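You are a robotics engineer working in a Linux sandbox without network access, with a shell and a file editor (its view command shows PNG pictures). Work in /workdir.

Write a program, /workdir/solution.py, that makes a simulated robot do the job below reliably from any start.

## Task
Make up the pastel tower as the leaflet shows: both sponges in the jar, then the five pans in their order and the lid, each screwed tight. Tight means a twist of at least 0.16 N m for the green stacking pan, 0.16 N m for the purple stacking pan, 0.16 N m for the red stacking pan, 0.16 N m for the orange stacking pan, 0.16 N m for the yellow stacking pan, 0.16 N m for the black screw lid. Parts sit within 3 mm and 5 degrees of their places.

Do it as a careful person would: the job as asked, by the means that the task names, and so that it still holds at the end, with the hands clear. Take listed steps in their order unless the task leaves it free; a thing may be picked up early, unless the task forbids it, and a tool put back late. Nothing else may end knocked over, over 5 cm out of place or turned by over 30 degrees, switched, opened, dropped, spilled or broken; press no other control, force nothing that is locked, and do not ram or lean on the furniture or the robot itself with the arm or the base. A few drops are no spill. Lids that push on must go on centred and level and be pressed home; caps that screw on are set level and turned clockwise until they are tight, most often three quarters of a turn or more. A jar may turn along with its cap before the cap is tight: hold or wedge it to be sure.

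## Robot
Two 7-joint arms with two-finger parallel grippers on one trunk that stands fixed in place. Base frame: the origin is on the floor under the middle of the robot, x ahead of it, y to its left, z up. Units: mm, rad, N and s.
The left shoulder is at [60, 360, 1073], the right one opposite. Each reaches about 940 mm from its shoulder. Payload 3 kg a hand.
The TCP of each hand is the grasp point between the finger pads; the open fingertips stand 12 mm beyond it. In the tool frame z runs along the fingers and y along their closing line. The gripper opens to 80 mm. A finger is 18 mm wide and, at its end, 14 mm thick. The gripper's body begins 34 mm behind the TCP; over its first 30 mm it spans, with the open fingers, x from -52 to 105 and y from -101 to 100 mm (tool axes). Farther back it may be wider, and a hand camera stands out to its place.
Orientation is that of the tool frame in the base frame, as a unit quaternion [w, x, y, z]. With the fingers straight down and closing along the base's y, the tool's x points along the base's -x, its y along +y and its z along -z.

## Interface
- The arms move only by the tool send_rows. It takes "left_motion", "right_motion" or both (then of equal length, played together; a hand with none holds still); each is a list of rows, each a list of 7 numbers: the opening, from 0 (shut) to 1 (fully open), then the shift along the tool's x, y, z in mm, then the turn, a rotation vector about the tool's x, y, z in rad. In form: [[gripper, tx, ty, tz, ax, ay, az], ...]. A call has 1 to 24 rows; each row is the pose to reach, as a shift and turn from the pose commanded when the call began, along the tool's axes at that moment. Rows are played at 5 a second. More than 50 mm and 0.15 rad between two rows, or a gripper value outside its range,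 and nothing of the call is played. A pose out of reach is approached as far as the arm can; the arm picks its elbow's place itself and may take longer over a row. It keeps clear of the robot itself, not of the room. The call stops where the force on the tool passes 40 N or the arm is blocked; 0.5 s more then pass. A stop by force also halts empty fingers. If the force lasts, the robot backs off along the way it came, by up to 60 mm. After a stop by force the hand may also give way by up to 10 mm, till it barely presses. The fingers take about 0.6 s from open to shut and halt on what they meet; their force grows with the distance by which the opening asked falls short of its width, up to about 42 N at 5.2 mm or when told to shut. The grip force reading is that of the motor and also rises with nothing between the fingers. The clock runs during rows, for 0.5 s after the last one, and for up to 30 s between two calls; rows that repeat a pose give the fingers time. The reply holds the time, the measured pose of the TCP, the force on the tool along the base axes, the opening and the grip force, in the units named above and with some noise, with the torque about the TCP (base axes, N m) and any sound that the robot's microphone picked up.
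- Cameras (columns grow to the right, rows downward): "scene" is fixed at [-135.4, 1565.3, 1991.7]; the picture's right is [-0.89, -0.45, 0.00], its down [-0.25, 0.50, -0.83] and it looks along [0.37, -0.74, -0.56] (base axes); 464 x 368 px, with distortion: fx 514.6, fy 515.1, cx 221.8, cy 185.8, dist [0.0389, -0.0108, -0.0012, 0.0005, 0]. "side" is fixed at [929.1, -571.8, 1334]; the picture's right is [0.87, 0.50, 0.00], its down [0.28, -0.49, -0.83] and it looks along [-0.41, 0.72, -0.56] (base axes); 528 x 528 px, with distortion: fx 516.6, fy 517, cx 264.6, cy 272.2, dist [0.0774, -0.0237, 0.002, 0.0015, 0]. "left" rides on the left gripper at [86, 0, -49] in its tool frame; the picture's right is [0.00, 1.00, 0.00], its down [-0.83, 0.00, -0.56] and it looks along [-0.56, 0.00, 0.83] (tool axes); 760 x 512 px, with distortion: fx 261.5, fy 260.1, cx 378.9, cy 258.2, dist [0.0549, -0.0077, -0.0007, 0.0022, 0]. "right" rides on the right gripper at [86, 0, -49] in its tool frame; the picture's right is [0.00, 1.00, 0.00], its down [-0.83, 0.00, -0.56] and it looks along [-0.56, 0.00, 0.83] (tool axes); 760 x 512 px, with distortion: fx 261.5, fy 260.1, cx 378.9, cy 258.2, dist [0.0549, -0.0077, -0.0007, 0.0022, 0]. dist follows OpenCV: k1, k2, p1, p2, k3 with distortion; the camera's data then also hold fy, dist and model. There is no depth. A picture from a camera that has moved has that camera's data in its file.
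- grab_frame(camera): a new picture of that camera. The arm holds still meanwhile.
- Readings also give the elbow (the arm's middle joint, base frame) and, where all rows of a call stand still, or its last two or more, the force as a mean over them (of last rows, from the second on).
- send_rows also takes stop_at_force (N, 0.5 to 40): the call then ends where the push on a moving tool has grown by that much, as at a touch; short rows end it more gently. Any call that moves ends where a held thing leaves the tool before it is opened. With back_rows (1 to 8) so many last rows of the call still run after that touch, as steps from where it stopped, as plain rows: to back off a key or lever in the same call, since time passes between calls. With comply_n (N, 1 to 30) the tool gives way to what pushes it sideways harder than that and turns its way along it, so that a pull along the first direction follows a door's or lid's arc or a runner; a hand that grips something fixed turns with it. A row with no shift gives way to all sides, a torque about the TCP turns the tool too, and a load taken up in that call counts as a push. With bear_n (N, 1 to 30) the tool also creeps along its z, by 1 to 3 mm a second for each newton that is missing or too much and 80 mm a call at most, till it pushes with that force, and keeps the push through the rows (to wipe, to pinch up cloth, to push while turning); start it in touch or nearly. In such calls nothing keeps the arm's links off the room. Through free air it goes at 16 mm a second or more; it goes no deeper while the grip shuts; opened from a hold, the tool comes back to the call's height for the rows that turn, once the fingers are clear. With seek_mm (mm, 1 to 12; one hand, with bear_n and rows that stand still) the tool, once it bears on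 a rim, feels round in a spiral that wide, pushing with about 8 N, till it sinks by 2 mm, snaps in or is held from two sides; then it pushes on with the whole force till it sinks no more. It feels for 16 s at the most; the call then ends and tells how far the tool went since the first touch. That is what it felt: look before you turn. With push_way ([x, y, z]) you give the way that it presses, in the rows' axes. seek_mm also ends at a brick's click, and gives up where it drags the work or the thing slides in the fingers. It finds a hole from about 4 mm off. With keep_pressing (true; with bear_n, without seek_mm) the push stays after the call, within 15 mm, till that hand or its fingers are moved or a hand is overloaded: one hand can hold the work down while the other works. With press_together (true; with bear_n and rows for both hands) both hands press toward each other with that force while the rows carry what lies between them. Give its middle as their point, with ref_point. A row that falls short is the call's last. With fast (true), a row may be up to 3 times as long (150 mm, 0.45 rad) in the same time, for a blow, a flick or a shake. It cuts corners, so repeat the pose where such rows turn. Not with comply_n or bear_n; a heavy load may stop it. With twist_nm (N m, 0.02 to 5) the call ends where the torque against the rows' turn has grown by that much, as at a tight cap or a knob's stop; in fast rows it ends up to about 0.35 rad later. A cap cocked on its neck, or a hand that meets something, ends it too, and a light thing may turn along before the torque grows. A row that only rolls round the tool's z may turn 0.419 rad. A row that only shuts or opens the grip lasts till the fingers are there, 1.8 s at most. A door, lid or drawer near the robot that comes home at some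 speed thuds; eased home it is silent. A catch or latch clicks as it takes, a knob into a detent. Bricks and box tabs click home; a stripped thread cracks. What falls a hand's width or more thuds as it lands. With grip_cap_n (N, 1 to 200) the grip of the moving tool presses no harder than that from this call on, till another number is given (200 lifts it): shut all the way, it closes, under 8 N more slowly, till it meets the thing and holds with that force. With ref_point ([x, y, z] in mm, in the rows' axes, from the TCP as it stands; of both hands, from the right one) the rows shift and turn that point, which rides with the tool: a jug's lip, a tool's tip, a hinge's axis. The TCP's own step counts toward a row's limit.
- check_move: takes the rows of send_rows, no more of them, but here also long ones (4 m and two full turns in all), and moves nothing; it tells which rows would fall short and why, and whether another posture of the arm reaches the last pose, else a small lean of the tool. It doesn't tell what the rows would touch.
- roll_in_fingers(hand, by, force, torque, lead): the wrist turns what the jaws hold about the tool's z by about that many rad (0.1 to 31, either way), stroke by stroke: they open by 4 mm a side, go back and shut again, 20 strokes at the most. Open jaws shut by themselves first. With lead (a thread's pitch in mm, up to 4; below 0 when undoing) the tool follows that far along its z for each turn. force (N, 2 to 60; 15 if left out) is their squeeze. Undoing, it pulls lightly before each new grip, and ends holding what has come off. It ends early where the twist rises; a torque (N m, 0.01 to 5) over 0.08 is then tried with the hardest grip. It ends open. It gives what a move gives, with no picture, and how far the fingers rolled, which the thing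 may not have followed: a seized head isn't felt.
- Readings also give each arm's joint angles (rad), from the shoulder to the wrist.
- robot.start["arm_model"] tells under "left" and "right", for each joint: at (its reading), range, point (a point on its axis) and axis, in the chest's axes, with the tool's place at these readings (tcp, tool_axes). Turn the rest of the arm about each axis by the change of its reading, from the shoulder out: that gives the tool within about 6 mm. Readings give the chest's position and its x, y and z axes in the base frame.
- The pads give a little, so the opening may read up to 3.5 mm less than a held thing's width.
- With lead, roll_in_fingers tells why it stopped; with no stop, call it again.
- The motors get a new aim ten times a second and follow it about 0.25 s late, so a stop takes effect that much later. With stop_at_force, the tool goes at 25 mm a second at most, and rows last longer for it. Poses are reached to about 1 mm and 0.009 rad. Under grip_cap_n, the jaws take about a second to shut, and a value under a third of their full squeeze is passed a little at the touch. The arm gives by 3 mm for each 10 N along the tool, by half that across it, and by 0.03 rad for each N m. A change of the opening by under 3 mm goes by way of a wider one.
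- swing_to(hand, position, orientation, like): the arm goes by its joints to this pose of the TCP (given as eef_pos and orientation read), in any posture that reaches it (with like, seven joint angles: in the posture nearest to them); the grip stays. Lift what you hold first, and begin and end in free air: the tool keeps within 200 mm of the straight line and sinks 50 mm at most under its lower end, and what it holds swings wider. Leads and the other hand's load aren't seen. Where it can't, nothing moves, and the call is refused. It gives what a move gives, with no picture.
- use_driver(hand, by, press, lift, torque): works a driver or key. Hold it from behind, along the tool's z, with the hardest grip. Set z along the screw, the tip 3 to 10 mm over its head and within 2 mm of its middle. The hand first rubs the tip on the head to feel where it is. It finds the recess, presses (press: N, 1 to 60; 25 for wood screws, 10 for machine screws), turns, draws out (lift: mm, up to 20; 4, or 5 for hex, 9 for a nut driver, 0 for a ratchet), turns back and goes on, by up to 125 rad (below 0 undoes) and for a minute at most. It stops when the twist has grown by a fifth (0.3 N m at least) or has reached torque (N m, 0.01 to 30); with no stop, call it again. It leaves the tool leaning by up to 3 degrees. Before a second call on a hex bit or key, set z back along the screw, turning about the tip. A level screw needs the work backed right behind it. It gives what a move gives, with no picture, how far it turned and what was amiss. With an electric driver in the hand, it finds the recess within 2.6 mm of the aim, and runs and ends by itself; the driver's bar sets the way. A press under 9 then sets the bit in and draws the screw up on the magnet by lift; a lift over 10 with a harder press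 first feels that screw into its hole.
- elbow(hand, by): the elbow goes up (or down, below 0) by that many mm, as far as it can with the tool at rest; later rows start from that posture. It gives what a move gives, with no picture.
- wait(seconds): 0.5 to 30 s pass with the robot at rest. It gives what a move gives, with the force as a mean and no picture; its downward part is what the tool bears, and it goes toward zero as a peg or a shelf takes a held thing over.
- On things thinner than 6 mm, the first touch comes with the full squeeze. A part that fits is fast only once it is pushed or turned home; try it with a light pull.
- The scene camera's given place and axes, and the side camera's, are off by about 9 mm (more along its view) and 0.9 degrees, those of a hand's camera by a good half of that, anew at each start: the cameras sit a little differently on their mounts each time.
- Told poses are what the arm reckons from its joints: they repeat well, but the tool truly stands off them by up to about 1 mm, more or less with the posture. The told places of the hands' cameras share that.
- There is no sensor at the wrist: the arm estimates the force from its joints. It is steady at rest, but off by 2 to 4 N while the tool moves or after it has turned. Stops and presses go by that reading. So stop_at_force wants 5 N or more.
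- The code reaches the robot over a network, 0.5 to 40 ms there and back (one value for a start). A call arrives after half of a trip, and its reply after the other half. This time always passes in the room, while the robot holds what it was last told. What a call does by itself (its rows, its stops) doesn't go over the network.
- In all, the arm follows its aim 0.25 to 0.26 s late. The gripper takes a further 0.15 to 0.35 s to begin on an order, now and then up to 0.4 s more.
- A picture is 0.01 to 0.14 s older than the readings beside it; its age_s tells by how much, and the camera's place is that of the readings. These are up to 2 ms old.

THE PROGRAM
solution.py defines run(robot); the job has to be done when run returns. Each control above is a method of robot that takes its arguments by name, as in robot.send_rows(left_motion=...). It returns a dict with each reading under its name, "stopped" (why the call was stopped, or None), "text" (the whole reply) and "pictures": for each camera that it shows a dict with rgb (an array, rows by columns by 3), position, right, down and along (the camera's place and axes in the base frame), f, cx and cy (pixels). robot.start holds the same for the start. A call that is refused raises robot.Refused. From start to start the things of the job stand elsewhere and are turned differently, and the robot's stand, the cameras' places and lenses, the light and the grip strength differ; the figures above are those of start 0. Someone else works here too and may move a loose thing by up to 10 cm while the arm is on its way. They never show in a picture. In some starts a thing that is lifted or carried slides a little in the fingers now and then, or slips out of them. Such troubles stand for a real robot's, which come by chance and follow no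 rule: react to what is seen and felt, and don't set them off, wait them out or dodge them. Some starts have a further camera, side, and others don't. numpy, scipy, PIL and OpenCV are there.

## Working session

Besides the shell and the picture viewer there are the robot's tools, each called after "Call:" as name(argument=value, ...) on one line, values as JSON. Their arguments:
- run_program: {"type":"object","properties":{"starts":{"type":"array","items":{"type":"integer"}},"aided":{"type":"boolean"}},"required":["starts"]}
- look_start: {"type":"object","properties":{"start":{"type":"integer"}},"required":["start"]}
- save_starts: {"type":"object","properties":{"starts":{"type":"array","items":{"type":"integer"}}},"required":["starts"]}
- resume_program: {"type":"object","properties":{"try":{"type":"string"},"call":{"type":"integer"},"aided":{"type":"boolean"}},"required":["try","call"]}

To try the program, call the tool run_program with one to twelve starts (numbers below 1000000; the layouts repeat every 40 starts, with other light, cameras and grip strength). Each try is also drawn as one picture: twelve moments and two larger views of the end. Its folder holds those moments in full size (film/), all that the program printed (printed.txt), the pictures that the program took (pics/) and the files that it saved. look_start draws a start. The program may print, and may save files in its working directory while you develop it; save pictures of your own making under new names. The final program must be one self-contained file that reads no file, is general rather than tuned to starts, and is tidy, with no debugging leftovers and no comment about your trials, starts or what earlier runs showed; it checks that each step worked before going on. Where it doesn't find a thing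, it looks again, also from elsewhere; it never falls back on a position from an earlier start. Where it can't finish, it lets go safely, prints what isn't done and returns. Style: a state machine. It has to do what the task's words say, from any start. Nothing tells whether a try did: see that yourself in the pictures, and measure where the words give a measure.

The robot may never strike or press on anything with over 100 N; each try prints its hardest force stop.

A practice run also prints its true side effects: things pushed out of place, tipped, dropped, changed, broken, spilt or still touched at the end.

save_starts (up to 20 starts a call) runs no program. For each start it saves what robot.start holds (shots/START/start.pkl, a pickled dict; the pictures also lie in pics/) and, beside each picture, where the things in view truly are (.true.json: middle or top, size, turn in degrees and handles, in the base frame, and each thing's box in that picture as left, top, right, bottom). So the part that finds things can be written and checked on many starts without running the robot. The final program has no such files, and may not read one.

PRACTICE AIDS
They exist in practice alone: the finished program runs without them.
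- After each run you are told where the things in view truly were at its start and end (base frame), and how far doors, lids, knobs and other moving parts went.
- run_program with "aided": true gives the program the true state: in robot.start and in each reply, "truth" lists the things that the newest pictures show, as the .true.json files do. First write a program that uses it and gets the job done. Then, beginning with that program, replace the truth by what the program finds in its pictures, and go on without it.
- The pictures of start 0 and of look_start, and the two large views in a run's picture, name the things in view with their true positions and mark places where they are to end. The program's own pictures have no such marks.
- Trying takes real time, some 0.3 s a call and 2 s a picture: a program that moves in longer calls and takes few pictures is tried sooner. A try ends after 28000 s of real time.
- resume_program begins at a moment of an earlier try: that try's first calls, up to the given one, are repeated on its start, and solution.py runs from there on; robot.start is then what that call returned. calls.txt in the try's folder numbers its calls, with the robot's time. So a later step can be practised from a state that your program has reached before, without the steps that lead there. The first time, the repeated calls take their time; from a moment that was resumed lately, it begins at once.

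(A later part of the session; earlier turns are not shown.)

View /workdir/v/lay0.png

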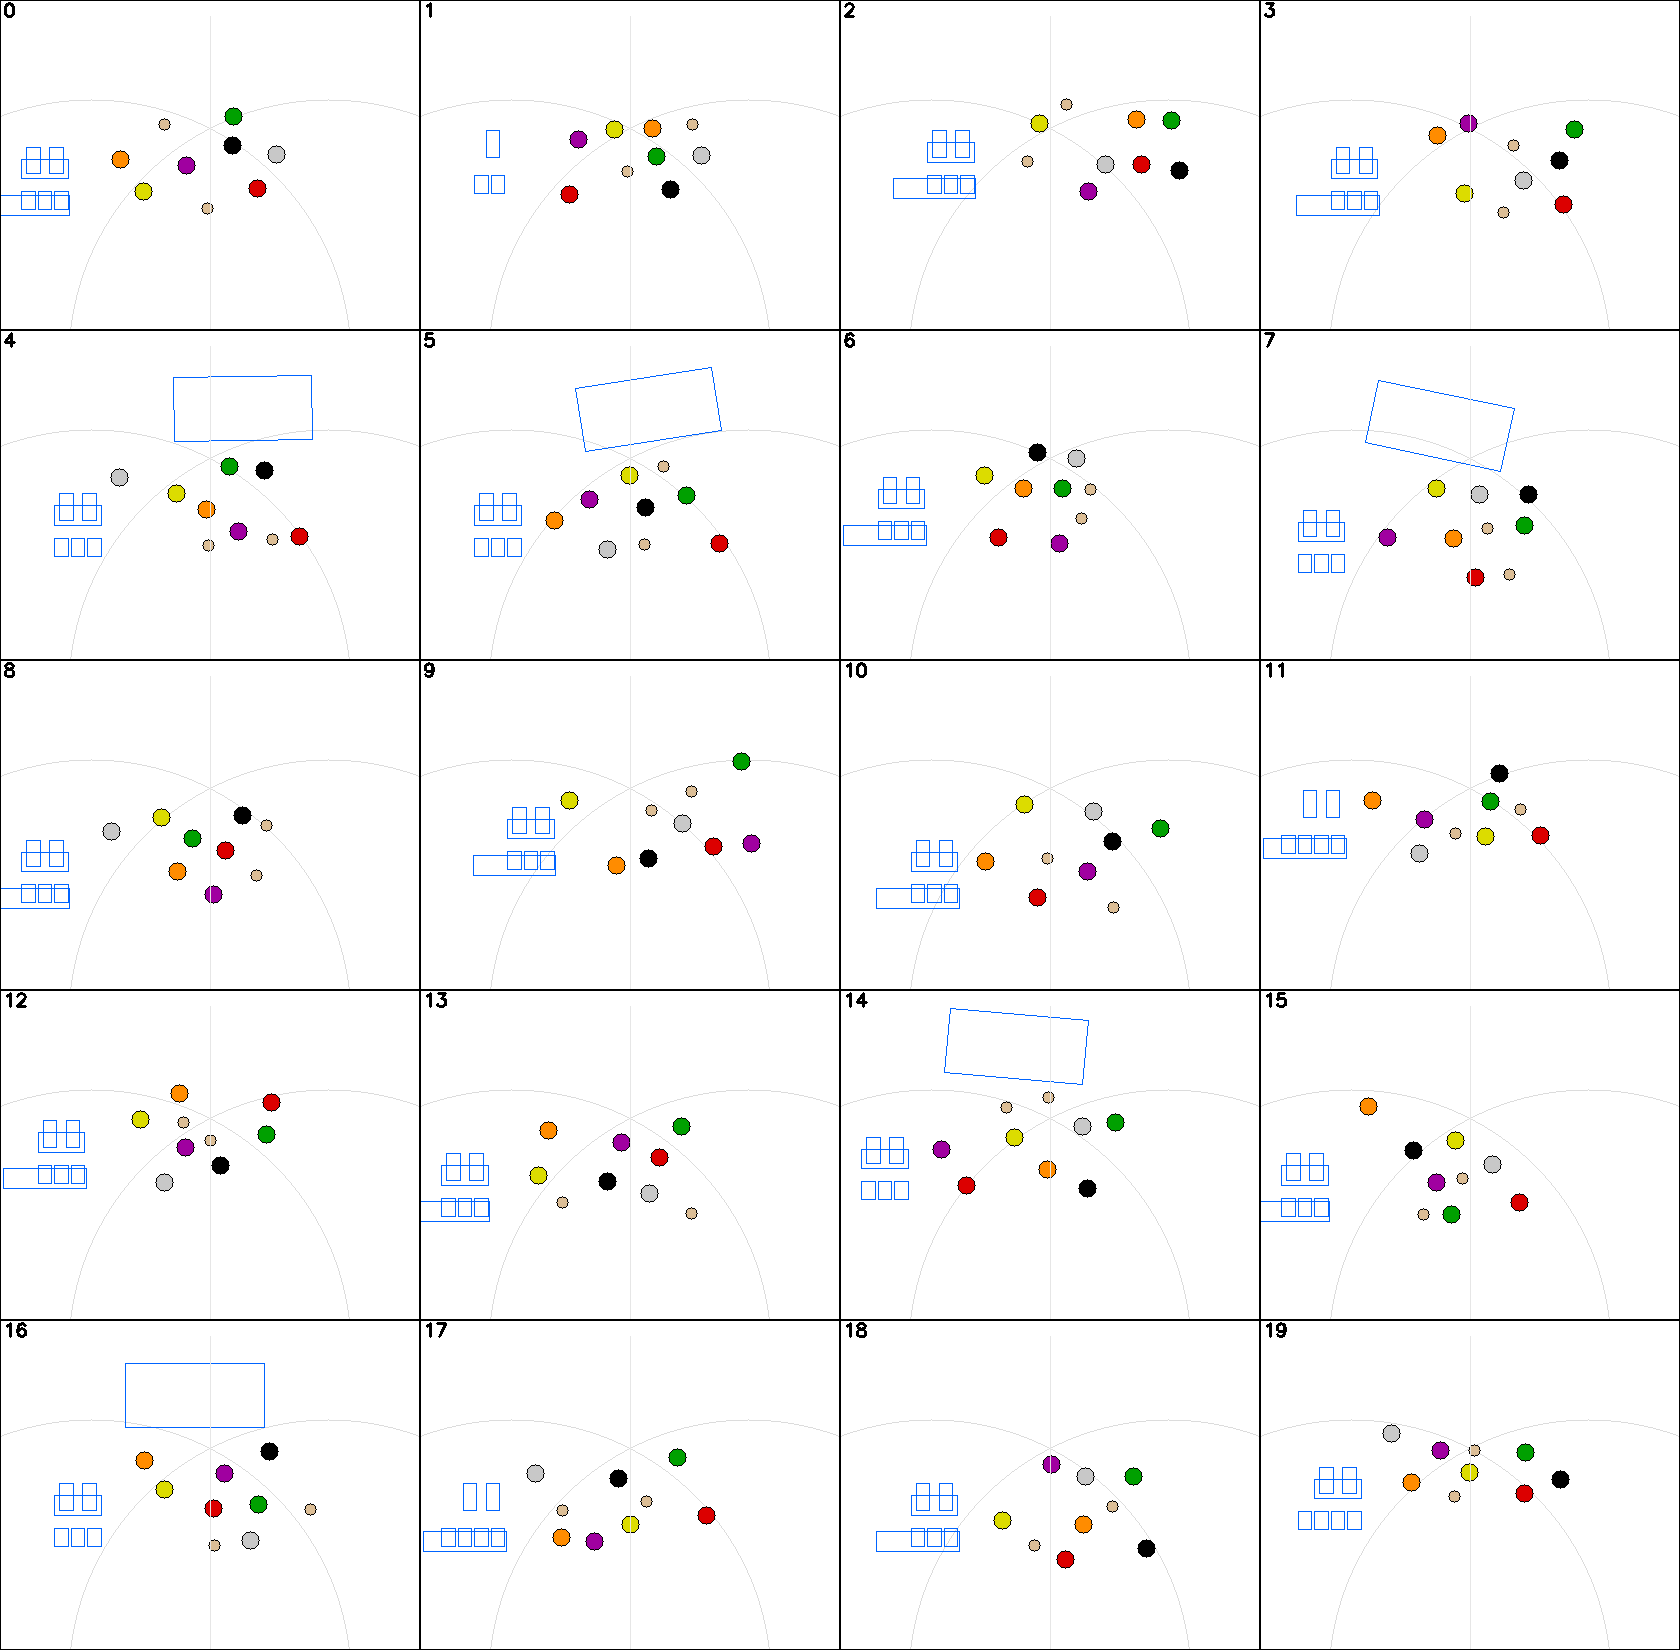

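```bash
cd /workdir; cat > dev/arm.py <<'E'
import numpy as np, cv2, pickle, time
from scipy.spatial.transform import Rotation
np.set_printoptions(precision=2, suppress=True, linewidth=200)
DOWN = np.diag([-1.0, 1.0, -1.0])
T0=time.time()
def turn(vector): return Rotation.from_rotvec(vector).as_matrix()
def attitude(yaw, tilt=0.0): return turn([0,0,yaw]) @ turn([0,tilt,0]) @ DOWN
class Trouble(Exception): pass
class Arm:
    calls=0
    def __init__(self, robot, name):
        self.robot, self.name = robot, name
        self.side = 1 if name=='left' else -1
        self.shoulder=np.array([60.,360.*self.side])
        self.reading=robot.start
        self.opening=1.0 if self.read('grasp_force')<3 else 0.0
    def read(self,key): return np.array(self.reading[f'{self.name}_{key}'],float)
    @property
    def position(self): return self.read('eef_pos')
    @property
    def axes(self): return Rotation.from_quat(np.roll(self.read('orientation'),-1)).as_matrix()
    def azimuth(self,xy):
        d=np.asarray(xy)[:2]-self.shoulder; return np.arctan2(d[1],d[0])
    @property
    def yaw(self):
        y=self.axes[:,1]; seen=np.arctan2(-y[0],y[1])
        rough=self.azimuth(self.position)+self.side*self.read('joint angles')[6]
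        return seen+2*np.pi*np.round((rough-seen)/(2*np.pi))
    def yaw_range(self,xy):
        return np.sort(self.azimuth(xy)+self.side*np.array([-3.4,1.85]))
    def guard(self):
        Arm.calls+=1
        if Arm.calls>1500 or time.time()-T0>1500: raise Trouble('budget')
    def send(self,rows,**options):
        self.guard()
        self.reading=self.robot.send_rows(**{f'{self.name}_motion':np.asarray(rows,float).tolist()},**options)
        self.opening=rows[-1][0]
        if 'out of reach' in self.reading['text']: print('   !!',[l for l in self.reading['text'].split('\n') if 'out of reach' in l])
        return not self.reading['stopped'] and 'out of reach' not in self.reading['text']
    def move(self,position,yaw=None,tilt=0.0,opening=None,step=45.,hold=0,**options):
        yaw=self.yaw if yaw is None else yaw
        opening=self.opening if opening is None else opening
        for _ in range(6):
            p0,axes,yaw0=self.position,self.axes,self.yaw
            lean0=Rotation.from_matrix(turn([0,0,-yaw0])@axes@DOWN).as_rotvec()
            shift,swing,lean=np.asarray(position,float)-p0,yaw-yaw0,np.array([0,tilt,0])-lean0
            count=int(np.ceil(max(np.linalg.norm(shift)/step,np.hypot(swing,np.linalg.norm(lean))/0.135,1)))
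            rows=[]
            for f in np.arange(1,min(count,21)+1)/count:
                goal=turn([0,0,yaw0+f*swing])@turn(lean0+f*lean)@DOWN
                rows.append([opening,*(axes.T@shift*f),*Rotation.from_matrix(axes.T@goal).as_rotvec()])
            if not self.send(rows+[rows[-1]]*(hold if count<=21 else 3),**options): return False
            if count<=21: return True
        return False
    def grip(self,opening,n=1,**options): return self.send([[opening,0,0,0,0,0,0]]*n,**options)
    def look(self,name=None):
        self.guard()
        self.reading=self.robot.grab_frame(camera=self.name)
        if name: pickle.dump(dict(pic=self.reading['pictures'][self.name],truth=self.reading.get('truth'),read={k:v for k,v in self.reading.items() if k not in('pictures','truth')}),open(name+'.pkl','wb'))
        return self.reading.get('truth')
    def show(self,tag=''):
        print(f"{tag:12s} t={self.reading['time_s']:.0f}/{time.time()-T0:.0f} p={self.position} yaw={np.degrees(self.yaw):.0f} F={self.read('ft_force')} Tz={self.read('ft_torque')[2]} w={self.read('gripper_width')} gf={self.read('grasp_force')} {(self.reading['stopped'] or '')[:50]}")
E
cat > dev/e9.py <<'E'
KEYS=('stacking','sponge','screw lid')
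ORDER=['round','round','green','purple','red','orange','yellow','black']
def seen(a,name=None):
    return [t for t in a.look(name) if any(k in t['name'] for k in KEYS)]
def find(T,k,p=None):
    c=[t for t in T if t['name'].startswith(k)]
    if not c: return None
    return c[0] if p is None else min(c,key=lambda t:np.linalg.norm(np.array(t['centre'][:2])-p[:2]))
def rel(a,lo,hi,tag,name=None):
    T=seen(a,name); l,h=find(T,lo),find(T,hi)
    print('     ',tag,(h['yaw']-l['yaw'])%360 if l and h else None,l and (l['centre'],l['yaw'],l['tilt']),h and (h['centre'],h['yaw'],h['tilt']))
def press(a,goal,f0):
    f=a.read('ft_force')[2]
    for k in range(6):
        miss=goal-(f-f0)
        if abs(miss)<1.5: break
        a.send([[a.opening,0,0,np.clip(miss*0.35,-4,6),0,0,0]]*4)
        f=a.read('mean force')[2] if f'{a.name}_mean force' in a.reading else a.read('ft_force')[2]
    a.show('pressed')
def run(robot):
    A={n:Arm(robot,n) for n in('left','right')}
    for a in A.values(): a.move([400,400*a.side,1000],0)
    parts=[t for t in robot.start['truth'] if any(k in t['name'] for k in KEYS)]
    tower=np.array(find(parts,'sponge')['centre'][:2]); top=774.; lo='sponge'; cur=None
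    for i,k in enumerate(ORDER):
        t=find(parts,k); parts.remove(t); p=np.array(t['centre'])
        a=A['left' if p[1]>0 else 'right']
        if cur and cur is not a: cur.move([400,400*cur.side,1000],0)
        cur=a; safe=top+90
        a.move([p[0],p[1],safe],0,opening=1); a.move([p[0],p[1],805],0,hold=3)
        p=np.array(find(seen(a,f'hover_{i}'),k,p)['centre']); a.move([p[0],p[1],805],0,hold=3)
        z=758 if k=='round' else 754
        a.move([p[0],p[1],z],0,opening=0.7 if k=='round' else 0.9,step=12,hold=3)
        a.grip(0,grip_cap_n=10 if k=='round' else 200); a.show('grip '+k)
        a.move([p[0],p[1],safe],0)
        ylo,yhi=a.yaw_range(tower); yaw=0 if k=='round' else yhi
        a.move([*tower,safe],yaw,hold=3)
        T=seen(a,f'over_{i}'); u=find(T,lo); tower=np.array(u['centre'][:2]); held=find(T,k,a.position)
        off=np.array(held['centre'][:2])-a.position[:2]
        a.move([*(tower-off),top+30],yaw,hold=3); a.move([*(tower-off),top+22],yaw,hold=3); seen(a,f'near_{i}')
        if k=='round':
            a.move([*(tower-off),787.5],yaw,step=4,hold=2); a.grip(0.62,n=3); a.move([*tower,safe],yaw); seen(a,f'after_{i}'); continue
        f0=a.read('ft_force')[2]
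        a.move([*(tower-off),top+2],yaw,step=1.5,stop_at_force=6); a.show('seat'); rel(a,lo,k,'set')
        press(a,8,f0)
        span=yhi-ylo; n=int(np.ceil(span/2/0.135))
        for half in range(2):
            a.send([[0,0,0,2.4*span/2*j/n/(2*np.pi),0,0,span/2*j/n] for j in range(1,n+1)]); a.show('run')
        rel(a,lo,k,'ran')
        a.grip(0.85,n=2); q=a.position
        a.move([*tower,q[2]+45],a.yaw); a.move([*tower,q[2]+45],ylo+3.3,opening=0.5,hold=2)
        T=seen(a,f'mid_{i}'); u=find(T,k); tower=np.array(u['centre'][:2]); top=u['foot_top_z'][1]
        a.move([*tower,top+20],hold=3); f0=a.read('ft_force')[2]
        a.move([*tower,top+2],step=1.5,stop_at_force=6); a.show('tips')
        press(a,34,f0); rel(a,lo,k,'press')
        for j in range(3):
            a.send([[a.opening,0,0,0,0,0,0.1*m] for m in range(1,11)]); a.show('drive'); rel(a,lo,k,'drive',f'drive_{i}' if j==2 else None)
        a.send([[a.opening,0,0,-5*m,0,0,0] for m in range(1,7)])
        a.move([*a.position[:2],top+90],hold=2); T=seen(a,f'after_{i}'); u=find(T,k); tower=np.array(u['centre'][:2]); top=u['foot_top_z'][1]; lo=k
    cur.move([400,400*cur.side,1000],0)
    print('calls',Arm.calls,time.time()-T0)
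E
cat dev/arm.py dev/e9.py > solution.py
```

```text
(no output)
```

Call:
run_program(starts=[11], aided=true)

```text
start 11: the program crashed; ended at 10 s after 5 calls; force stops 0; side effects: none; picture: runs/013_start11/film.png
truly, at the start (base frame, mm): sponge jar middle [563.0, 152.0, 757.0], turned 99.0 degrees; round tinting sponge middle [698.0, -153.0, 747.0], turned 23.0 degrees; round tinting sponge middle [625.0, 45.0, 747.0], turned -44.0 degrees; green stacking pan middle [722.0, -62.0, 750.0], turned 89.0 degrees; purple stacking pan middle [667.0, 139.0, 750.0], turned 6.0 degrees; red stacking pan middle [618.0, -215.0, 750.0], turned 64.0 degrees; orange stacking pan middle [724.0, 294.0, 750.0], turned 15.0 degrees; yellow stacking pan middle [615.0, -46.0, 750.0], turned -172.0 degrees; black screw lid middle [805.0, -90.0, 746.0], turned -172.0 degrees; small petal middle [592.0, 400.0, 772.0], turned 0.0 degrees; small petal middle [592.0, 450.0, 772.0], turned 0.0 degrees; small petal middle [592.0, 500.0, 772.0], turned 0.0 degrees; crepe leaf middle [714.0, 415.0, 770.0], turned 0.0 degrees; petal drying bar middle [578.0, 500.0, 750.0], turned -90.0 degrees; crepe leaf middle [714.0, 485.0, 770.0], turned 0.0 degrees; small petal middle [592.0, 550.0, 772.0], turned 0.0 degrees
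truly, at the end (base frame, mm): sponge jar middle [563.0, 152.0, 757.0], turned 99.0 degrees; round tinting sponge middle [698.0, -153.0, 747.0], turned 23.0 degrees; round tinting sponge middle [625.0, 45.0, 747.0], turned -44.0 degrees; green stacking pan middle [722.0, -62.0, 750.0], turned 89.0 degrees; purple stacking pan middle [667.0, 139.0, 750.0], turned 6.0 degrees; red stacking pan middle [618.0, -215.0, 750.0], turned 64.0 degrees; orange stacking pan middle [724.0, 294.0, 750.0], turned 15.0 degrees; yellow stacking pan middle [615.0, -46.0, 750.0], turned -172.0 degrees; black screw lid middle [805.0, -90.0, 746.0], turned -172.0 degrees; small petal middle [592.0, 400.0, 772.0], turned 0.0 degrees; small petal middle [592.0, 450.0, 772.0], turned 0.0 degrees; small petal middle [592.0, 500.0, 772.0], turned 0.0 degrees; petal drying bar middle [578.0, 500.0, 750.0], turned -90.0 degrees; small petal middle [592.0, 550.0, 772.0], turned 0.0 degrees; leaflet middle [1017.0, 2.0, 873.0], turned -81.0 degrees; small petal middle [592.0, 600.0, 772.0], turned 0.0 degrees
Traceback (most recent call last):
  File "solution.py", line 93, in run
    p=np.array(find(seen(a,f'hover_{i}'),k,p)['centre']); a.move([p[0],p[1],805],0,hold=3)
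                                                          ~~~~~~^^^^^^^^^^^^^^^^^^^^^^^^^^
  File "solution.py", line 44, in move
    p0,axes,yaw0=self.position,self.axes,self.yaw
                 ^^^^^^^^^^^^^
  File "solution.py", line 19, in position
    def position(self): return self.read('eef_pos')
                               ~~~~~~~~~^^^^^^^^^^^
  File "solution.py", line 17, in read
    def read(self,key): return np.array(self.reading[f'{self.name}_{key}'],float)
                                        ~~~~~~~~~~~~^^^^^^^^^^^^^^^^^^^^^^
KeyError: 'right_eef_pos'
```

```bash
cd /workdir; python - <<'E'
s=open('dev/arm.py').read()
s=s.replace("self.reading=self.robot.grab_frame(camera=self.name)","self.reading={**self.reading,**self.robot.grab_frame(camera=self.name)}")
open('dev/arm.py','w').write(s)
E
cat dev/arm.py dev/e9.py > solution.py; cat runs/013_start11/calls.txt | cut -c1-200
```

```text
1 1.6 s send_rows
2 4.2 s send_rows
3 7.5 s send_rows
4 9.8 s send_rows
5 9.9 s grab_frame
```

Call:
run_program(starts=[11], aided=true)

```text
start 11: the program ran to its end; ended at 487 s after 309 calls; force stops 1, the hardest at 40 N; side effects: none; picture: runs/014_start11/film.png
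truly, at the start (base frame, mm): sponge jar middle [563.0, 152.0, 757.0], turned 99.0 degrees; round tinting sponge middle [698.0, -153.0, 747.0], turned 23.0 degrees; round tinting sponge middle [625.0, 45.0, 747.0], turned -44.0 degrees; green stacking pan middle [722.0, -62.0, 750.0], turned 89.0 degrees; purple stacking pan middle [667.0, 139.0, 750.0], turned 6.0 degrees; red stacking pan middle [618.0, -215.0, 750.0], turned 64.0 degrees; orange stacking pan middle [724.0, 294.0, 750.0], turned 15.0 degrees; yellow stacking pan middle [615.0, -46.0, 750.0], turned -172.0 degrees; black screw lid middle [805.0, -90.0, 746.0], turned -172.0 degrees; small petal middle [592.0, 400.0, 772.0], turned 0.0 degrees; small petal middle [592.0, 450.0, 772.0], turned 0.0 degrees; small petal middle [592.0, 500.0, 772.0], turned 0.0 degrees; crepe leaf middle [714.0, 415.0, 770.0], turned 0.0 degrees; petal drying bar middle [578.0, 500.0, 750.0], turned -90.0 degrees; crepe leaf middle [714.0, 485.0, 770.0], turned 0.0 degrees; small petal middle [592.0, 550.0, 772.0], turned 0.0 degrees
truly, at the end (base frame, mm): sponge jar middle [562.0, 150.0, 757.0], turned 99.0 degrees; round tinting sponge middle [563.0, 151.0, 751.0], turned 24.0 degrees; round tinting sponge middle [563.0, 151.0, 765.0], turned -44.0 degrees; green stacking pan middle [702.0, 3.0, 750.0], turned -27.0 degrees; purple stacking pan middle [702.0, 3.0, 764.0], turned -4.0 degrees; red stacking pan middle [702.0, 3.0, 778.0], turned -40.0 degrees; orange stacking pan middle [702.0, 3.0, 792.0], turned -132.0 degrees; yellow stacking pan middle [702.0, 3.0, 806.0], turned -59.0 degrees; black screw lid middle [824.0, -157.0, 747.0], turned 68.0 degrees; small petal middle [592.0, 400.0, 772.0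], turned 0.0 degrees; small petal middle [592.0, 450.0, 772.0], turned 0.0 degrees; small petal middle [592.0, 500.0, 772.0], turned 0.0 degrees; petal drying bar middle [578.0, 500.0, 750.0], turned -90.0 degrees; small petal middle [592.0, 550.0, 772.0], turned 0.0 degrees; small petal middle [592.0, 600.0, 772.0], turned 0.0 degrees; crepe leaf middle [714.0, 415.0, 770.0], turned 0.0 degrees
9 gf=23.9 
      ran 136.0 ([700.0, 2.0, 792.0], -24.0, 0) ([700.0, 2.0, 806.0], 112.0, 0)
tips         t=390/528 p=[700.8   2.  829.3] yaw=113 F=[ 0.  -0.8  1.4] Tz=0.0 w=39.9 gf=0.0 stopped in row 8 (right hand): the force on the to
pressed      t=398/538 p=[701.8   3.2 828.9] yaw=113 F=[-8.1 -6.1 33.5] Tz=0.01 w=40.8 gf=1.8 
      press 136.0 ([701.0, 3.0, 792.0], -24.0, 0) ([701.0, 3.0, 806.0], 112.0, 0)
drive        t=401/544 p=[703.    3.5 828.5] yaw=56 F=[-2.2 -6.  31.6] Tz=0.01 w=40.8 gf=1.4 
      drive 81.0 ([702.0, 4.0, 792.0], -26.0, 0) ([702.0, 4.0, 806.0], 55.0, 0)
drive        t=403/550 p=[704.8   3.6 828.3] yaw=-2 F=[10.9 -4.4 28.4] Tz=-0.02 w=40.5 gf=1.0 
      drive 72.0 ([705.0, 5.0, 792.0], -74.0, 0) ([705.0, 5.0, 806.0], -2.0, 0)
drive        t=406/555 p=[704.6   3.5 828.3] yaw=-59 F=[11.7 -5.6 29.3] Tz=-0.17 w=40.5 gf=1.6 
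      drive 72.0 ([705.0, 5.0, 792.0], -131.0, 0) ([705.0, 5.0, 806.0], -59.0, 0)
grip black   t=418/570 p=[804.7 -89.9 753.3] yaw=0 F=[ 7.9 -3.1 -2.2] Tz=-0.27 w=54.6 gf=24.1 
seat         t=433/584 p=[674.7  79.2 817.7] yaw=225 F=[0.  2.2 0. ] Tz=-0.07 w=0.0 gf=12.5 
      set 298.0 ([702.0, 3.0, 806.0], -59.0, 0) ([822.0, -157.0, 747.0], -121.0, 180)
pressed      t=441/592 p=[674.7  79.5 800.4] yaw=225 F=[-0.3  1.1  0. ] Tz=0.11 w=0.0 gf=13.6 
run          t=446/595 p=[674.2  79.5 798.6] yaw=74 F=[ 3.4  1.6 -1.8] Tz=0.03 w=0.0 gf=13.1 
run          t=450/598 p=[673.9  79.2 798.4] yaw=-76 F=[13.7 -2.5 -5.1] Tz=-0.3 w=0.0 gf=12.8 
      ran 298.0 ([702.0, 3.0, 806.0], -59.0, 0) ([822.0, -157.0, 747.0], -121.0, 180)
tips         t=465/612 p=[ 823.  -157.5  765.9] yaw=113 F=[-0.3 -0.4  1.6] Tz=0.11 w=40.2 gf=0.3 stopped in row 10 (right hand): the force on the t
pressed      t=473/621 p=[ 826.5 -156.1  765.2] yaw=113 F=[-3.1 -1.4 30.3] Tz=0.05 w=40.2 gf=0.1 
      press 298.0 ([702.0, 3.0, 806.0], -59.0, 0) ([826.0, -156.0, 746.0], -121.0, 180)
drive        t=475/626 p=[ 827.9 -156.3  765.4] yaw=55 F=[ 2.  -3.8 29.4] Tz=0.01 w=40.2 gf=0.4 
      drive 241.0 ([702.0, 3.0, 806.0], -59.0, 0) ([827.0, -155.0, 746.0], -178.0, 180)
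drive        t=478/631 p=[ 827.8 -155.5  765.5] yaw=-1 F=[ 8.9 -4.3 28.9] Tz=-0.08 w=40.2 gf=0.5 
      drive 184.0 ([702.0, 3.0, 806.0], -59.0, 0) ([829.0, -154.0, 746.0], 125.0, 180)
drive        t=480/635 p=[ 827.7 -157.   765.3] yaw=-59 F=[13.9 -6.4 29.8] Tz=-0.19 w=40.2 gf=0.5 
      drive 127.0 ([702.0, 3.0, 806.0], -59.0, 0) ([829.0, -157.0, 746.0], 68.0, 180)
calls 309 642.0629231929779
```

```bash
cd /workdir; cat runs/014_start11/printed.txt | cut -c1-170
```

```text
grip round   t=14/14 p=[ 698.5 -152.5  758.6] yaw=0 F=[ 0.2 -0.8  0.3] Tz=0.05 w=37.8 gf=9.0 
grip round   t=38/40 p=[625.4  45.  757.6] yaw=-0 F=[0.  0.8 0.1] Tz=0.1 w=38.1 gf=9.4 
grip green   t=60/66 p=[691.8  12.4 753.5] yaw=0 F=[-0.2 -1.1  0.5] Tz=0.13 w=55.2 gf=24.0 
   !! ['right hand out of reach, approached as far as the arm can: row 5 (row 5: the arm would meet the other arm; short by 29.0 mm and 0.0 rad)']
   !! ['right hand out of reach, approached as far as the arm can: row 1 (row 1: the arm would meet the other arm; short by 31.0 mm and 0.0 rad)']
   !! ['right hand out of reach, approached as far as the arm can: row 3 (row 3: the arm would meet the other arm; short by 4.0 mm and 0.0 rad)']
seat         t=74/83 p=[449.9 269.7 812.5] yaw=240 F=[ 0.  -0.1 -0.2] Tz=0.0 w=0.0 gf=18.5 
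      set 2.0 ([562.0, 150.0, 757.0], 99.0, 0) ([693.0, 13.0, 750.0], 101.0, 0)
pressed      t=82/90 p=[450.3 270.1 793.8] yaw=240 F=[ 1.2 -0.9  1.4] Tz=0.07 w=0.0 gf=19.4 
run          t=87/93 p=[450.  270.3 792.5] yaw=90 F=[ 1.8 -1.  -0.4] Tz=-0.01 w=0.0 gf=18.3 
run          t=91/96 p=[449.9 270.6 791.8] yaw=-61 F=[11.9 -4.3 -2.9] Tz=-0.2 w=0.0 gf=18.7 
      ran 2.0 ([562.0, 150.0, 757.0], 99.0, 0) ([693.0, 13.0, 750.0], 101.0, 0)
tips         t=106/112 p=[693.7  13.7 772.2] yaw=128 F=[-0.4  0.3  2. ] Tz=-0.04 w=40.2 gf=0.0 stopped in row 8 (right hand): the force on the to
pressed      t=114/123 p=[695.2  14.5 772.2] yaw=128 F=[-7.3 -6.4 33.6] Tz=0.04 w=40.5 gf=0.5 
      press 2.0 ([562.0, 150.0, 757.0], 99.0, 0) ([694.0, 14.0, 750.0], 101.0, 0)
drive        t=114/126 p=[696.9  14.7 772.6] yaw=128 F=[-0.3 -2.2  4.8] Tz=0.05 w=40.2 gf=0.0 stopped in row 2 (right hand): the force on the to
      drive 1.0 ([562.0, 150.0, 757.0], 99.0, 0) ([695.0, 14.0, 750.0], 100.0, 0)
drive        t=117/130 p=[696.4  14.8 772.6] yaw=70 F=[ 3.1 -0.3  4.5] Tz=-0.21 w=40.2 gf=0.1 
      drive 338.0 ([562.0, 150.0, 757.0], 99.0, 0) ([697.0, 10.0, 750.0], 77.0, 0)
drive        t=120/135 p=[696.6  14.9 772.4] yaw=13 F=[ 7.5 -2.1 -2.2] Tz=-0.16 w=40.2 gf=0.3 
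      drive 320.0 ([562.0, 150.0, 757.0], 99.0, 0) ([693.0, 6.0, 750.0], 59.0, 0)
grip purple  t=135/152 p=[667.1 138.5 753.5] yaw=-0 F=[ 0.   1.8 -0.7] Tz=0.12 w=54.6 gf=23.9 
seat         t=144/169 p=[693.2   6.3 770.5] yaw=77 F=[-0.7  0.   0.4] Tz=0.08 w=54.6 gf=23.4 stopped in row 9 (left hand): the force on the too
      set 23.0 ([693.0, 6.0, 750.0], 59.0, 0) ([693.0, 6.0, 766.0], 82.0, 0)
pressed      t=148/177 p=[693.4   6.2 770.4] yaw=77 F=[0.  0.3 4.6] Tz=0.06 w=54.6 gf=24.2 
run          t=153/184 p=[693.9   5.4 769.4] yaw=-74 F=[ 2.2 -4.2  7.7] Tz=0.03 w=54.6 gf=23.8 
run          t=158/193 p=[693.6   5.1 768.5] yaw=-224 F=[ 2.8 -6.7  6.7] Tz=0.02 w=54.6 gf=23.7 
      ran 98.0 ([693.0, 5.0, 750.0], 44.0, 0) ([693.0, 5.0, 764.0], 142.0, 0)
tips         t=170/206 p=[693.1   4.6 787.9] yaw=-35 F=[-1.4 -0.2  1.4] Tz=0.05 w=39.6 gf=0.1 stopped in row 6 (left hand): the force on the too
pressed      t=177/214 p=[694.9   3.5 787.7] yaw=-35 F=[-10.3   6.1  32.7] Tz=0.03 w=39.6 gf=0.1 
      press 98.0 ([695.0, 4.0, 750.0], 44.0, 0) ([695.0, 4.0, 764.0], 142.0, 0)
drive        t=180/219 p=[695.8   3.4 787.1] yaw=-92 F=[-5.4  1.1 31. ] Tz=0.11 w=39.6 gf=0.1 
      drive 42.0 ([696.0, 3.0, 750.0], 43.0, 0) ([696.0, 3.0, 764.0], 85.0, 0)
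drive        t=182/223 p=[696.5   2.3 787. ] yaw=-149 F=[-1.3 -4.2 29.5] Tz=0.23 w=39.6 gf=0.1 
      drive 23.0 ([697.0, 2.0, 750.0], 5.0, 0) ([697.0, 2.0, 764.0], 28.0, 0)
drive        t=185/227 p=[697.    1.4 787.3] yaw=-206 F=[ 1.7 -6.4 29.4] Tz=0.15 w=39.6 gf=0.0 
      drive 23.0 ([697.0, 0.0, 750.0], -52.0, 0) ([697.0, 0.0, 764.0], -29.0, 0)
grip red     t=204/250 p=[ 617.4 -214.7  753.6] yaw=-0 F=[ 7.9 -2.   0.2] Tz=-0.17 w=55.2 gf=23.8 
seat         t=219/272 p=[694.6   3.1 785.6] yaw=225 F=[-2.2  0.9  1.2] Tz=0.09 w=54.6 gf=21.8 stopped in row 10 (right hand): the force on the t
      set 325.0 ([694.0, 3.0, 764.0], -29.0, 0) ([694.0, 3.0, 780.0], -64.0, 0)
pressed      t=223/280 p=[695.4   3.3 785.5] yaw=225 F=[-4.   0.1  8.2] Tz=0.05 w=54.6 gf=22.9 
run          t=228/289 p=[695.9   3.8 784.5] yaw=74 F=[3.5 0.7 4. ] Tz=-0.12 w=54.6 gf=22.1 
run          t=232/299 p=[695.9   2.6 783.5] yaw=-76 F=[12.6 -5.8  1.6] Tz=-0.33 w=54.6 gf=22.5 
      ran 53.0 ([696.0, 2.0, 764.0], -58.0, 0) ([696.0, 2.0, 779.0], -5.0, 0)
tips         t=246/313 p=[696.2   2.3 801.2] yaw=113 F=[-1.  -1.6  0.9] Tz=0.02 w=40.5 gf=0.1 stopped in row 8 (right hand): the force on the to
pressed      t=254/322 p=[698.3   3.9 800.5] yaw=113 F=[-8.4 -7.2 33.7] Tz=0.08 w=40.5 gf=0.0 
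      press 53.0 ([699.0, 4.0, 764.0], -58.0, 0) ([699.0, 4.0, 778.0], -5.0, 0)
drive        t=256/327 p=[699.    4.3 800.2] yaw=56 F=[-5.9 -6.  30.2] Tz=0.08 w=40.5 gf=0.0 
      drive 356.0 ([699.0, 4.0, 764.0], -59.0, 0) ([699.0, 4.0, 778.0], -63.0, 0)
drive        t=259/333 p=[701.7   4.4 800.2] yaw=-1 F=[ 6.8 -5.  28.3] Tz=0.02 w=40.5 gf=0.2 
      drive 325.0 ([702.0, 4.0, 764.0], -84.0, 0) ([702.0, 4.0, 778.0], -119.0, 0)
drive        t=261/339 p=[701.7   3.1 800. ] yaw=-58 F=[11.  -6.7 27.3] Tz=0.03 w=40.5 gf=0.3 
      drive 324.0 ([701.0, 3.0, 764.0], -140.0, 0) ([701.0, 4.0, 778.0], -176.0, 0)
grip orange  t=277/357 p=[724.4 294.5 753.7] yaw=-0 F=[-2.8  1.7  0. ] Tz=-0.07 w=55.2 gf=24.4 
seat         t=287/374 p=[696.9   3.9 798.8] yaw=77 F=[1.3 0.6 0.8] Tz=0.04 w=55.2 gf=23.8 stopped in row 12 (left hand): the force on the to
      set 267.0 ([697.0, 3.0, 778.0], -176.0, 0) ([697.0, 3.0, 795.0], 91.0, 0)
pressed      t=290/379 p=[697.1   3.7 798.7] yaw=77 F=[-3.1  2.2  7.9] Tz=-0.03 w=55.2 gf=23.5 
run          t=294/388 p=[696.9   3.1 797.7] yaw=-74 F=[ 2.2 -4.1  6.4] Tz=-0.13 w=55.2 gf=24.1 
run          t=299/398 p=[697.3   3.5 796.6] yaw=-224 F=[ 2.4 -5.3  7. ] Tz=-0.13 w=55.2 gf=23.4 
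      ran 342.0 ([698.0, 3.0, 778.0], 169.0, 0) ([698.0, 3.0, 792.0], 151.0, 0)
tips         t=312/412 p=[698.8   2.7 816.1] yaw=-35 F=[ 0.7  2.5 -0.5] Tz=0.0 w=40.2 gf=0.1 stopped in row 8 (left hand): the force on the too
pressed      t=319/421 p=[701.    1.4 815.8] yaw=-35 F=[-6.1  6.8 35.1] Tz=-0.08 w=40.2 gf=0.0 
      press 344.0 ([700.0, 1.0, 778.0], 167.0, 0) ([700.0, 1.0, 792.0], 151.0, 0)
drive        t=322/426 p=[700.6   0.7 815.4] yaw=-92 F=[-1.8  1.3 32.9] Tz=0.05 w=40.5 gf=0.3 
      drive 287.0 ([701.0, 1.0, 778.0], 167.0, 0) ([700.0, 1.0, 792.0], 94.0, 0)
drive        t=324/431 p=[700.7  -0.9 815.1] yaw=-149 F=[-1.7 -2.7 33.4] Tz=0.33 w=40.5 gf=1.0 
      drive 267.0 ([702.0, 0.0, 778.0], 131.0, 0) ([702.0, 0.0, 792.0], 38.0, 0)
drive        t=327/437 p=[700.9  -1.4 815.2] yaw=-207 F=[-0.1  0.1 32.4] Tz=0.33 w=40.5 gf=0.7 
      drive 268.0 ([702.0, -2.0, 778.0], 73.0, 0) ([702.0, -2.0, 792.0], -19.0, 0)
grip yellow  t=347/459 p=[614.5 -45.8 754.1] yaw=-0 F=[ 6.5 -4.1 -1.3] Tz=0.03 w=54.9 gf=24.2 
seat         t=362/483 p=[699.2   1.4 813.3] yaw=224 F=[-0.4  1.2  0.3] Tz=0.08 w=54.9 gf=24.3 stopped in row 11 (right hand): the force on the t
      set 72.0 ([699.0, 1.0, 792.0], -20.0, 0) ([699.0, 1.0, 809.0], 52.0, 0)
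pressed      t=368/493 p=[699.7   1.8 813.1] yaw=224 F=[-3.8  0.9  7.5] Tz=0.05 w=54.9 gf=24.3 
run          t=372/503 p=[699.8   1.8 811.8] yaw=74 F=[4.5 1.7 7.2] Tz=-0.16 w=54.9 gf=23.6 
run          t=377/514 p=[700.1   2.2 810.9] yaw=-76 F=[13.2 -3.1  4.7] Tz=-0.33 w=54.9 gf=23.9 
      ran 136.0 ([700.0, 2.0, 792.0], -24.0, 0) ([700.0, 2.0, 806.0], 112.0, 0)
tips         t=390/528 p=[700.8   2.  829.3] yaw=113 F=[ 0.  -0.8  1.4] Tz=0.0 w=39.9 gf=0.0 stopped in row 8 (right hand): the force on the to
pressed      t=398/538 p=[701.8   3.2 828.9] yaw=113 F=[-8.1 -6.1 33.5] Tz=0.01 w=40.8 gf=1.8 
      press 136.0 ([701.0, 3.0, 792.0], -24.0, 0) ([701.0, 3.0, 806.0], 112.0, 0)
drive        t=401/544 p=[703.    3.5 828.5] yaw=56 F=[-2.2 -6.  31.6] Tz=0.01 w=40.8 gf=1.4 
      drive 81.0 ([702.0, 4.0, 792.0], -26.0, 0) ([702.0, 4.0, 806.0], 55.0, 0)
drive        t=403/550 p=[704.8   3.6 828.3] yaw=-2 F=[10.9 -4.4 28.4] Tz=-0.02 w=40.5 gf=1.0 
      drive 72.0 ([705.0, 5.0, 792.0], -74.0, 0) ([705.0, 5.0, 806.0], -2.0, 0)
drive        t=406/555 p=[704.6   3.5 828.3] yaw=-59 F=[11.7 -5.6 29.3] Tz=-0.17 w=40.5 gf=1.6 
      drive 72.0 ([705.0, 5.0, 792.0], -131.0, 0) ([705.0, 5.0, 806.0], -59.0, 0)
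grip black   t=418/570 p=[804.7 -89.9 753.3] yaw=0 F=[ 7.9 -3.1 -2.2] Tz=-0.27 w=54.6 gf=24.1 
seat         t=433/584 p=[674.7  79.2 817.7] yaw=225 F=[0.  2.2 0. ] Tz=-0.07 w=0.0 gf=12.5 
      set 298.0 ([702.0, 3.0, 806.0], -59.0, 0) ([822.0, -157.0, 747.0], -121.0, 180)
pressed      t=441/592 p=[674.7  79.5 800.4] yaw=225 F=[-0.3  1.1  0. ] Tz=0.11 w=0.0 gf=13.6 
run          t=446/595 p=[674.2  79.5 798.6] yaw=74 F=[ 3.4  1.6 -1.8] Tz=0.03 w=0.0 gf=13.1 
run          t=450/598 p=[673.9  79.2 798.4] yaw=-76 F=[13.7 -2.5 -5.1] Tz=-0.3 w=0.0 gf=12.8 
      ran 298.0 ([702.0, 3.0, 806.0], -59.0, 0) ([822.0, -157.0, 747.0], -121.0, 180)
tips         t=465/612 p=[ 823.  -157.5  765.9] yaw=113 F=[-0.3 -0.4  1.6] Tz=0.11 w=40.2 gf=0.3 stopped in row 10 (right hand): the force on the t
pressed      t=473/621 p=[ 826.5 -156.1  765.2] yaw=113 F=[-3.1 -1.4 30.3] Tz=0.05 w=40.2 gf=0.1 
      press 298.0 ([702.0, 3.0, 806.0], -59.0, 0) ([826.0, -156.0, 746.0], -121.0, 180)
drive        t=475/626 p=[ 827.9 -156.3  765.4] yaw=55 F=[ 2.  -3.8 29.4] Tz=0.01 w=40.2 gf=0.4 
      drive 241.0 ([702.0, 3.0, 806.0], -59.0, 0) ([827.0, -155.0, 746.0], -178.0, 180)
drive        t=478/631 p=[ 827.8 -155.5  765.5] yaw=-1 F=[ 8.9 -4.3 28.9] Tz=-0.08 w=40.2 gf=0.5 
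      drive 184.0 ([702.0, 3.0, 806.0], -59.0, 0) ([829.0, -154.0, 746.0], 125.0, 180)
drive        t=480/635 p=[ 827.7 -157.   765.3] yaw=-59 F=[13.9 -6.4 29.8] Tz=-0.19 w=40.2 gf=0.5 
      drive 127.0 ([702.0, 3.0, 806.0], -59.0, 0) ([829.0, -157.0, 746.0], 68.0, 180)
calls 309 642.0629231929779
```

```bash
cd /workdir; cut -c1-150 runs/012_start11/printed.txt | head -20; grep -h -c LOST runs/012_start*/printed.txt; grep -h -A1 LOST runs/012_start*/printed.txt | cut -c1-130 | grep -v "^--" | paste - - | grep -v "joint 7" | head; ls runs/014_start11 runs/014_start11/film; sed -n 28,42p runs/014_start11/calls.txt; sed -n 266,285p runs/014_start11/calls.txt
```

```text
LOST red stacking pan at [ 618.6 -216.7  835. ] 0.0
   >> ['right hand out of reach, approached as far as the arm can: row 1 (row 1: joint 7 at its end (1 is at the shoulder); short by 1.0 mm and 0.122 
right red stacking gf 19.0 [ 1.67 -1.14 85.  ] t0 w0.0 -> [ 1.67 -1.14 85.  ] t0 w0.0 [618.0, -215.0, 750.0]
LOST round tinting sponge at [ 618.6 -216.7  835. ] 0.0
   >> ['right hand out of reach, approached as far as the arm can: row 1 (row 1: joint 7 at its end (1 is at the shoulder); short by 7.0 mm and 0.122 
right round tintin gf 10.9 [66.57 76.51 88.44] t0 w0.0 -> [66.57 76.51 88.44] t0 w0.0 [698.0, -153.0, 747.0]
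LOST green stacking pan at [ 618.3 -214.7  835.4] 0.0
   >> ['right hand out of reach, approached as far as the arm can: row 1 (row 1: joint 7 at its end (1 is at the shoulder); short by 12.0 mm and 0.105
right green stacki gf 16.4 [158.39  97.16  85.57] t0 w0.0 -> [156.68  97.09  85.97] t0 w0.0 [722.0, -62.0, 750.0]
LOST yellow stacking pan at [ 618.2 -214.8  835.3] 0.0
   >> ['right hand out of reach, approached as far as the arm can: row 1 (row 1: joint 7 at its end (1 is at the shoulder); short by 12.0 mm and 0.122
right yellow stack gf 18.9 [168.53 -10.36  85.26] t0 w0.0 -> [168.53 -10.36  85.26] t0 w0.0 [615.0, -46.0, 750.0]
MOVED(hover) round tinting sponge [625.  45. 747.] [559.0, 75.0, 747.0]
left round tintin gf 8.7 [-0.5  -0.68 10.8 ] t0 w38.1 -> [-1.52 -0.18 10.  ] t0 w38.1 
left purple stack gf 23.8 [-1.11 -0.69  3.8 ] t0 w54.6 -> [-1.42 -0.48  4.4 ] t0 w54.6 
left sponge jar gf 23.8 [-0.07 -0.2   5.2 ] t0 w54.9 -> [0.93 0.1  5.19] t0 w54.9 
left orange stack gf 23.4 [0.7 1.4 4.6] t0 w54.0 -> [1.19 0.92 5.  ] t0 w54.0 
2
5
0
4
4
6
2
2
0
2
4
5
LOST yellow stacking pan at [506.2 -76.6 846.1] 54.0	   >> ['stops so far: 1, the hardest at 40 N', 'stopped in row 3 (right hand): the force on the tool passed its limit at 40 N (the
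LOST orange stacking pan at [510.3  75.9 835.2] 0.0	   >> ['left hand out of reach, approached as far as the arm can: row 1 (row 1: the arm would meet the other arm; short by 31.0 mm
LOST green stacking pan at [600.7  73.2 785. ] 0.0	   >> ['left hand out of reach, approached as far as the arm can: row 1 (row 1: the arm would meet the other arm; short by 34.0 mm
LOST orange stacking pan at [600.3  73.2 789.5] 0.0	   >> ['left hand out of reach, approached as far as the arm can: row 1 (row 1: the arm would meet the other arm; short by 38.0 mm
runs/014_start11:
after_0.pkl
after_1.pkl
after_2.pkl
after_3.pkl
after_4.pkl
after_5.pkl
after_6.pkl
after_7.pkl
calls.txt
drive_2.pkl
drive_3.pkl
drive_4.pkl
drive_5.pkl
drive_6.pkl
drive_7.pkl
film
film.png
hover_0.pkl
hover_1.pkl
hover_2.pkl
hover_3.pkl
hover_4.pkl
hover_5.pkl
hover_6.pkl
hover_7.pkl
mid_2.pkl
mid_3.pkl
mid_4.pkl
mid_5.pkl
mid_6.pkl
mid_7.pkl
near_0.pkl
near_1.pkl
near_2.pkl
near_3.pkl
near_4.pkl
near_5.pkl
near_6.pkl
near_7.pkl
over_0.pkl
over_1.pkl
over_2.pkl
over_3.pkl
over_4.pkl
over_5.pkl
over_6.pkl
over_7.pkl
pics
printed.txt
solution.py

runs/014_start11/film:
00_0s.png
01_24s.png
02_50s.png
03_72s.png
04_100s.png
05_128s.png
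06_166s.png
07_210s.png
08_261s.png
09_324s.png
10_406s.png
11_487s.png
28 41.1 s grab_frame
29 42.7 s send_rows
30 44.0 s send_rows
31 44.0 s grab_frame
32 45.6 s send_rows
33 47.1 s send_rows
34 48.1 s send_rows
35 48.1 s grab_frame
36 50.2 s send_rows
37 53.2 s send_rows
38 54.7 s send_rows
39 54.7 s grab_frame
40 56.3 s send_rows
41 58.4 s send_rows
42 60.0 s send_rows
266 416.3 s send_rows
267 417.9 s send_rows
268 419.3 s send_rows
269 420.6 s send_rows
270 420.7 s grab_frame
271 426.0 s send_rows
272 428.4 s send_rows
273 429.7 s send_rows
274 429.7 s grab_frame
275 433.1 s send_rows
276 433.1 s grab_frame
277 434.4 s send_rows
278 435.8 s send_rows
279 437.1 s send_rows
280 438.4 s send_rows
281 439.8 s send_rows
282 441.1 s send_rows
283 445.6 s send_rows
284 450.3 s send_rows
285 450.3 s grab_frame
```

View /workdir/runs/014_start11/film.png

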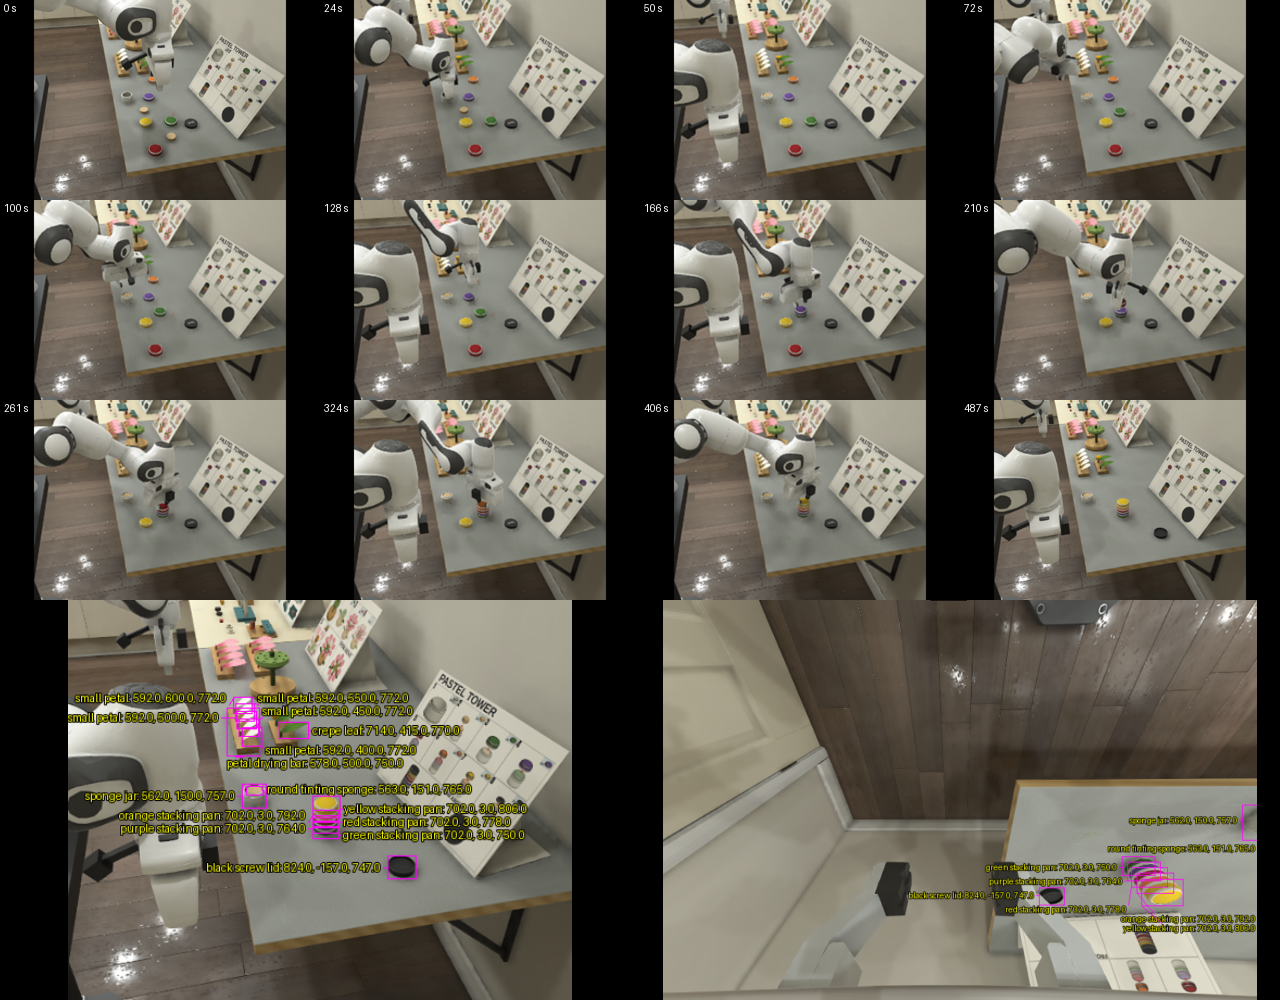

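```bash
cd /workdir; sed -n 42,48p runs/014_start11/calls.txt; python - <<'E'
import pickle
for i in (2,7):
    d=pickle.load(open(f'runs/014_start11/over_{i}.pkl','rb')); r=d['read']
    print(i,r['right_eef_pos'],r['right_gripper_width'],r['stopped'],'|',r['text'][:300])
    print([(t['name'],t['centre'],t['tilt']) for t in d['truth'] if 'green' in t['name'] or 'lid' in t['name']])
E
ls runs/014_start11/pics | head -5; ls runs/014_start11/pics | wc -l
python - <<'E'
import pickle,cv2,numpy as np
ims=[]
for n in ['hover_3','over_3','near_3','mid_3','over_0','after_1','mid_7','after_6']:
    d=pickle.load(open(f'/workdir/runs/014_start11/{n}.pkl','rb')); im=d['pic']['rgb'][:,:,::-1][100:440,180:580].copy()
    cv2.putText(im,n,(3,14),0,0.5,(0,255,255),1); ims.append(im)
cv2.imwrite('/workdir/v/a.png',np.vstack([np.hstack(ims[:4]),np.hstack(ims[4:])]))
E
```

```text
42 60.0 s send_rows
43 62.0 s send_rows
44 67.3 s send_rows
45 70.6 s send_rows
46 70.6 s grab_frame
47 72.3 s send_rows
48 73.1 s send_rows
2 [563.3, 152.2, 864.4] 0.0 None | taken
[('green stacking pan', [693.0, 13.0, 750.0], 0), ('black screw lid', [805.0, -90.0, 746.0], 0)]
7 [794.7, -81.0, 906.1] 0.0 None | taken
[('green stacking pan', [702.0, 3.0, 750.0], 0), ('black screw lid', [822.0, -157.0, 747.0], 180)]
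000_left.json
000_left.png
000_right.json
000_right.png
000_scene.json
156
```

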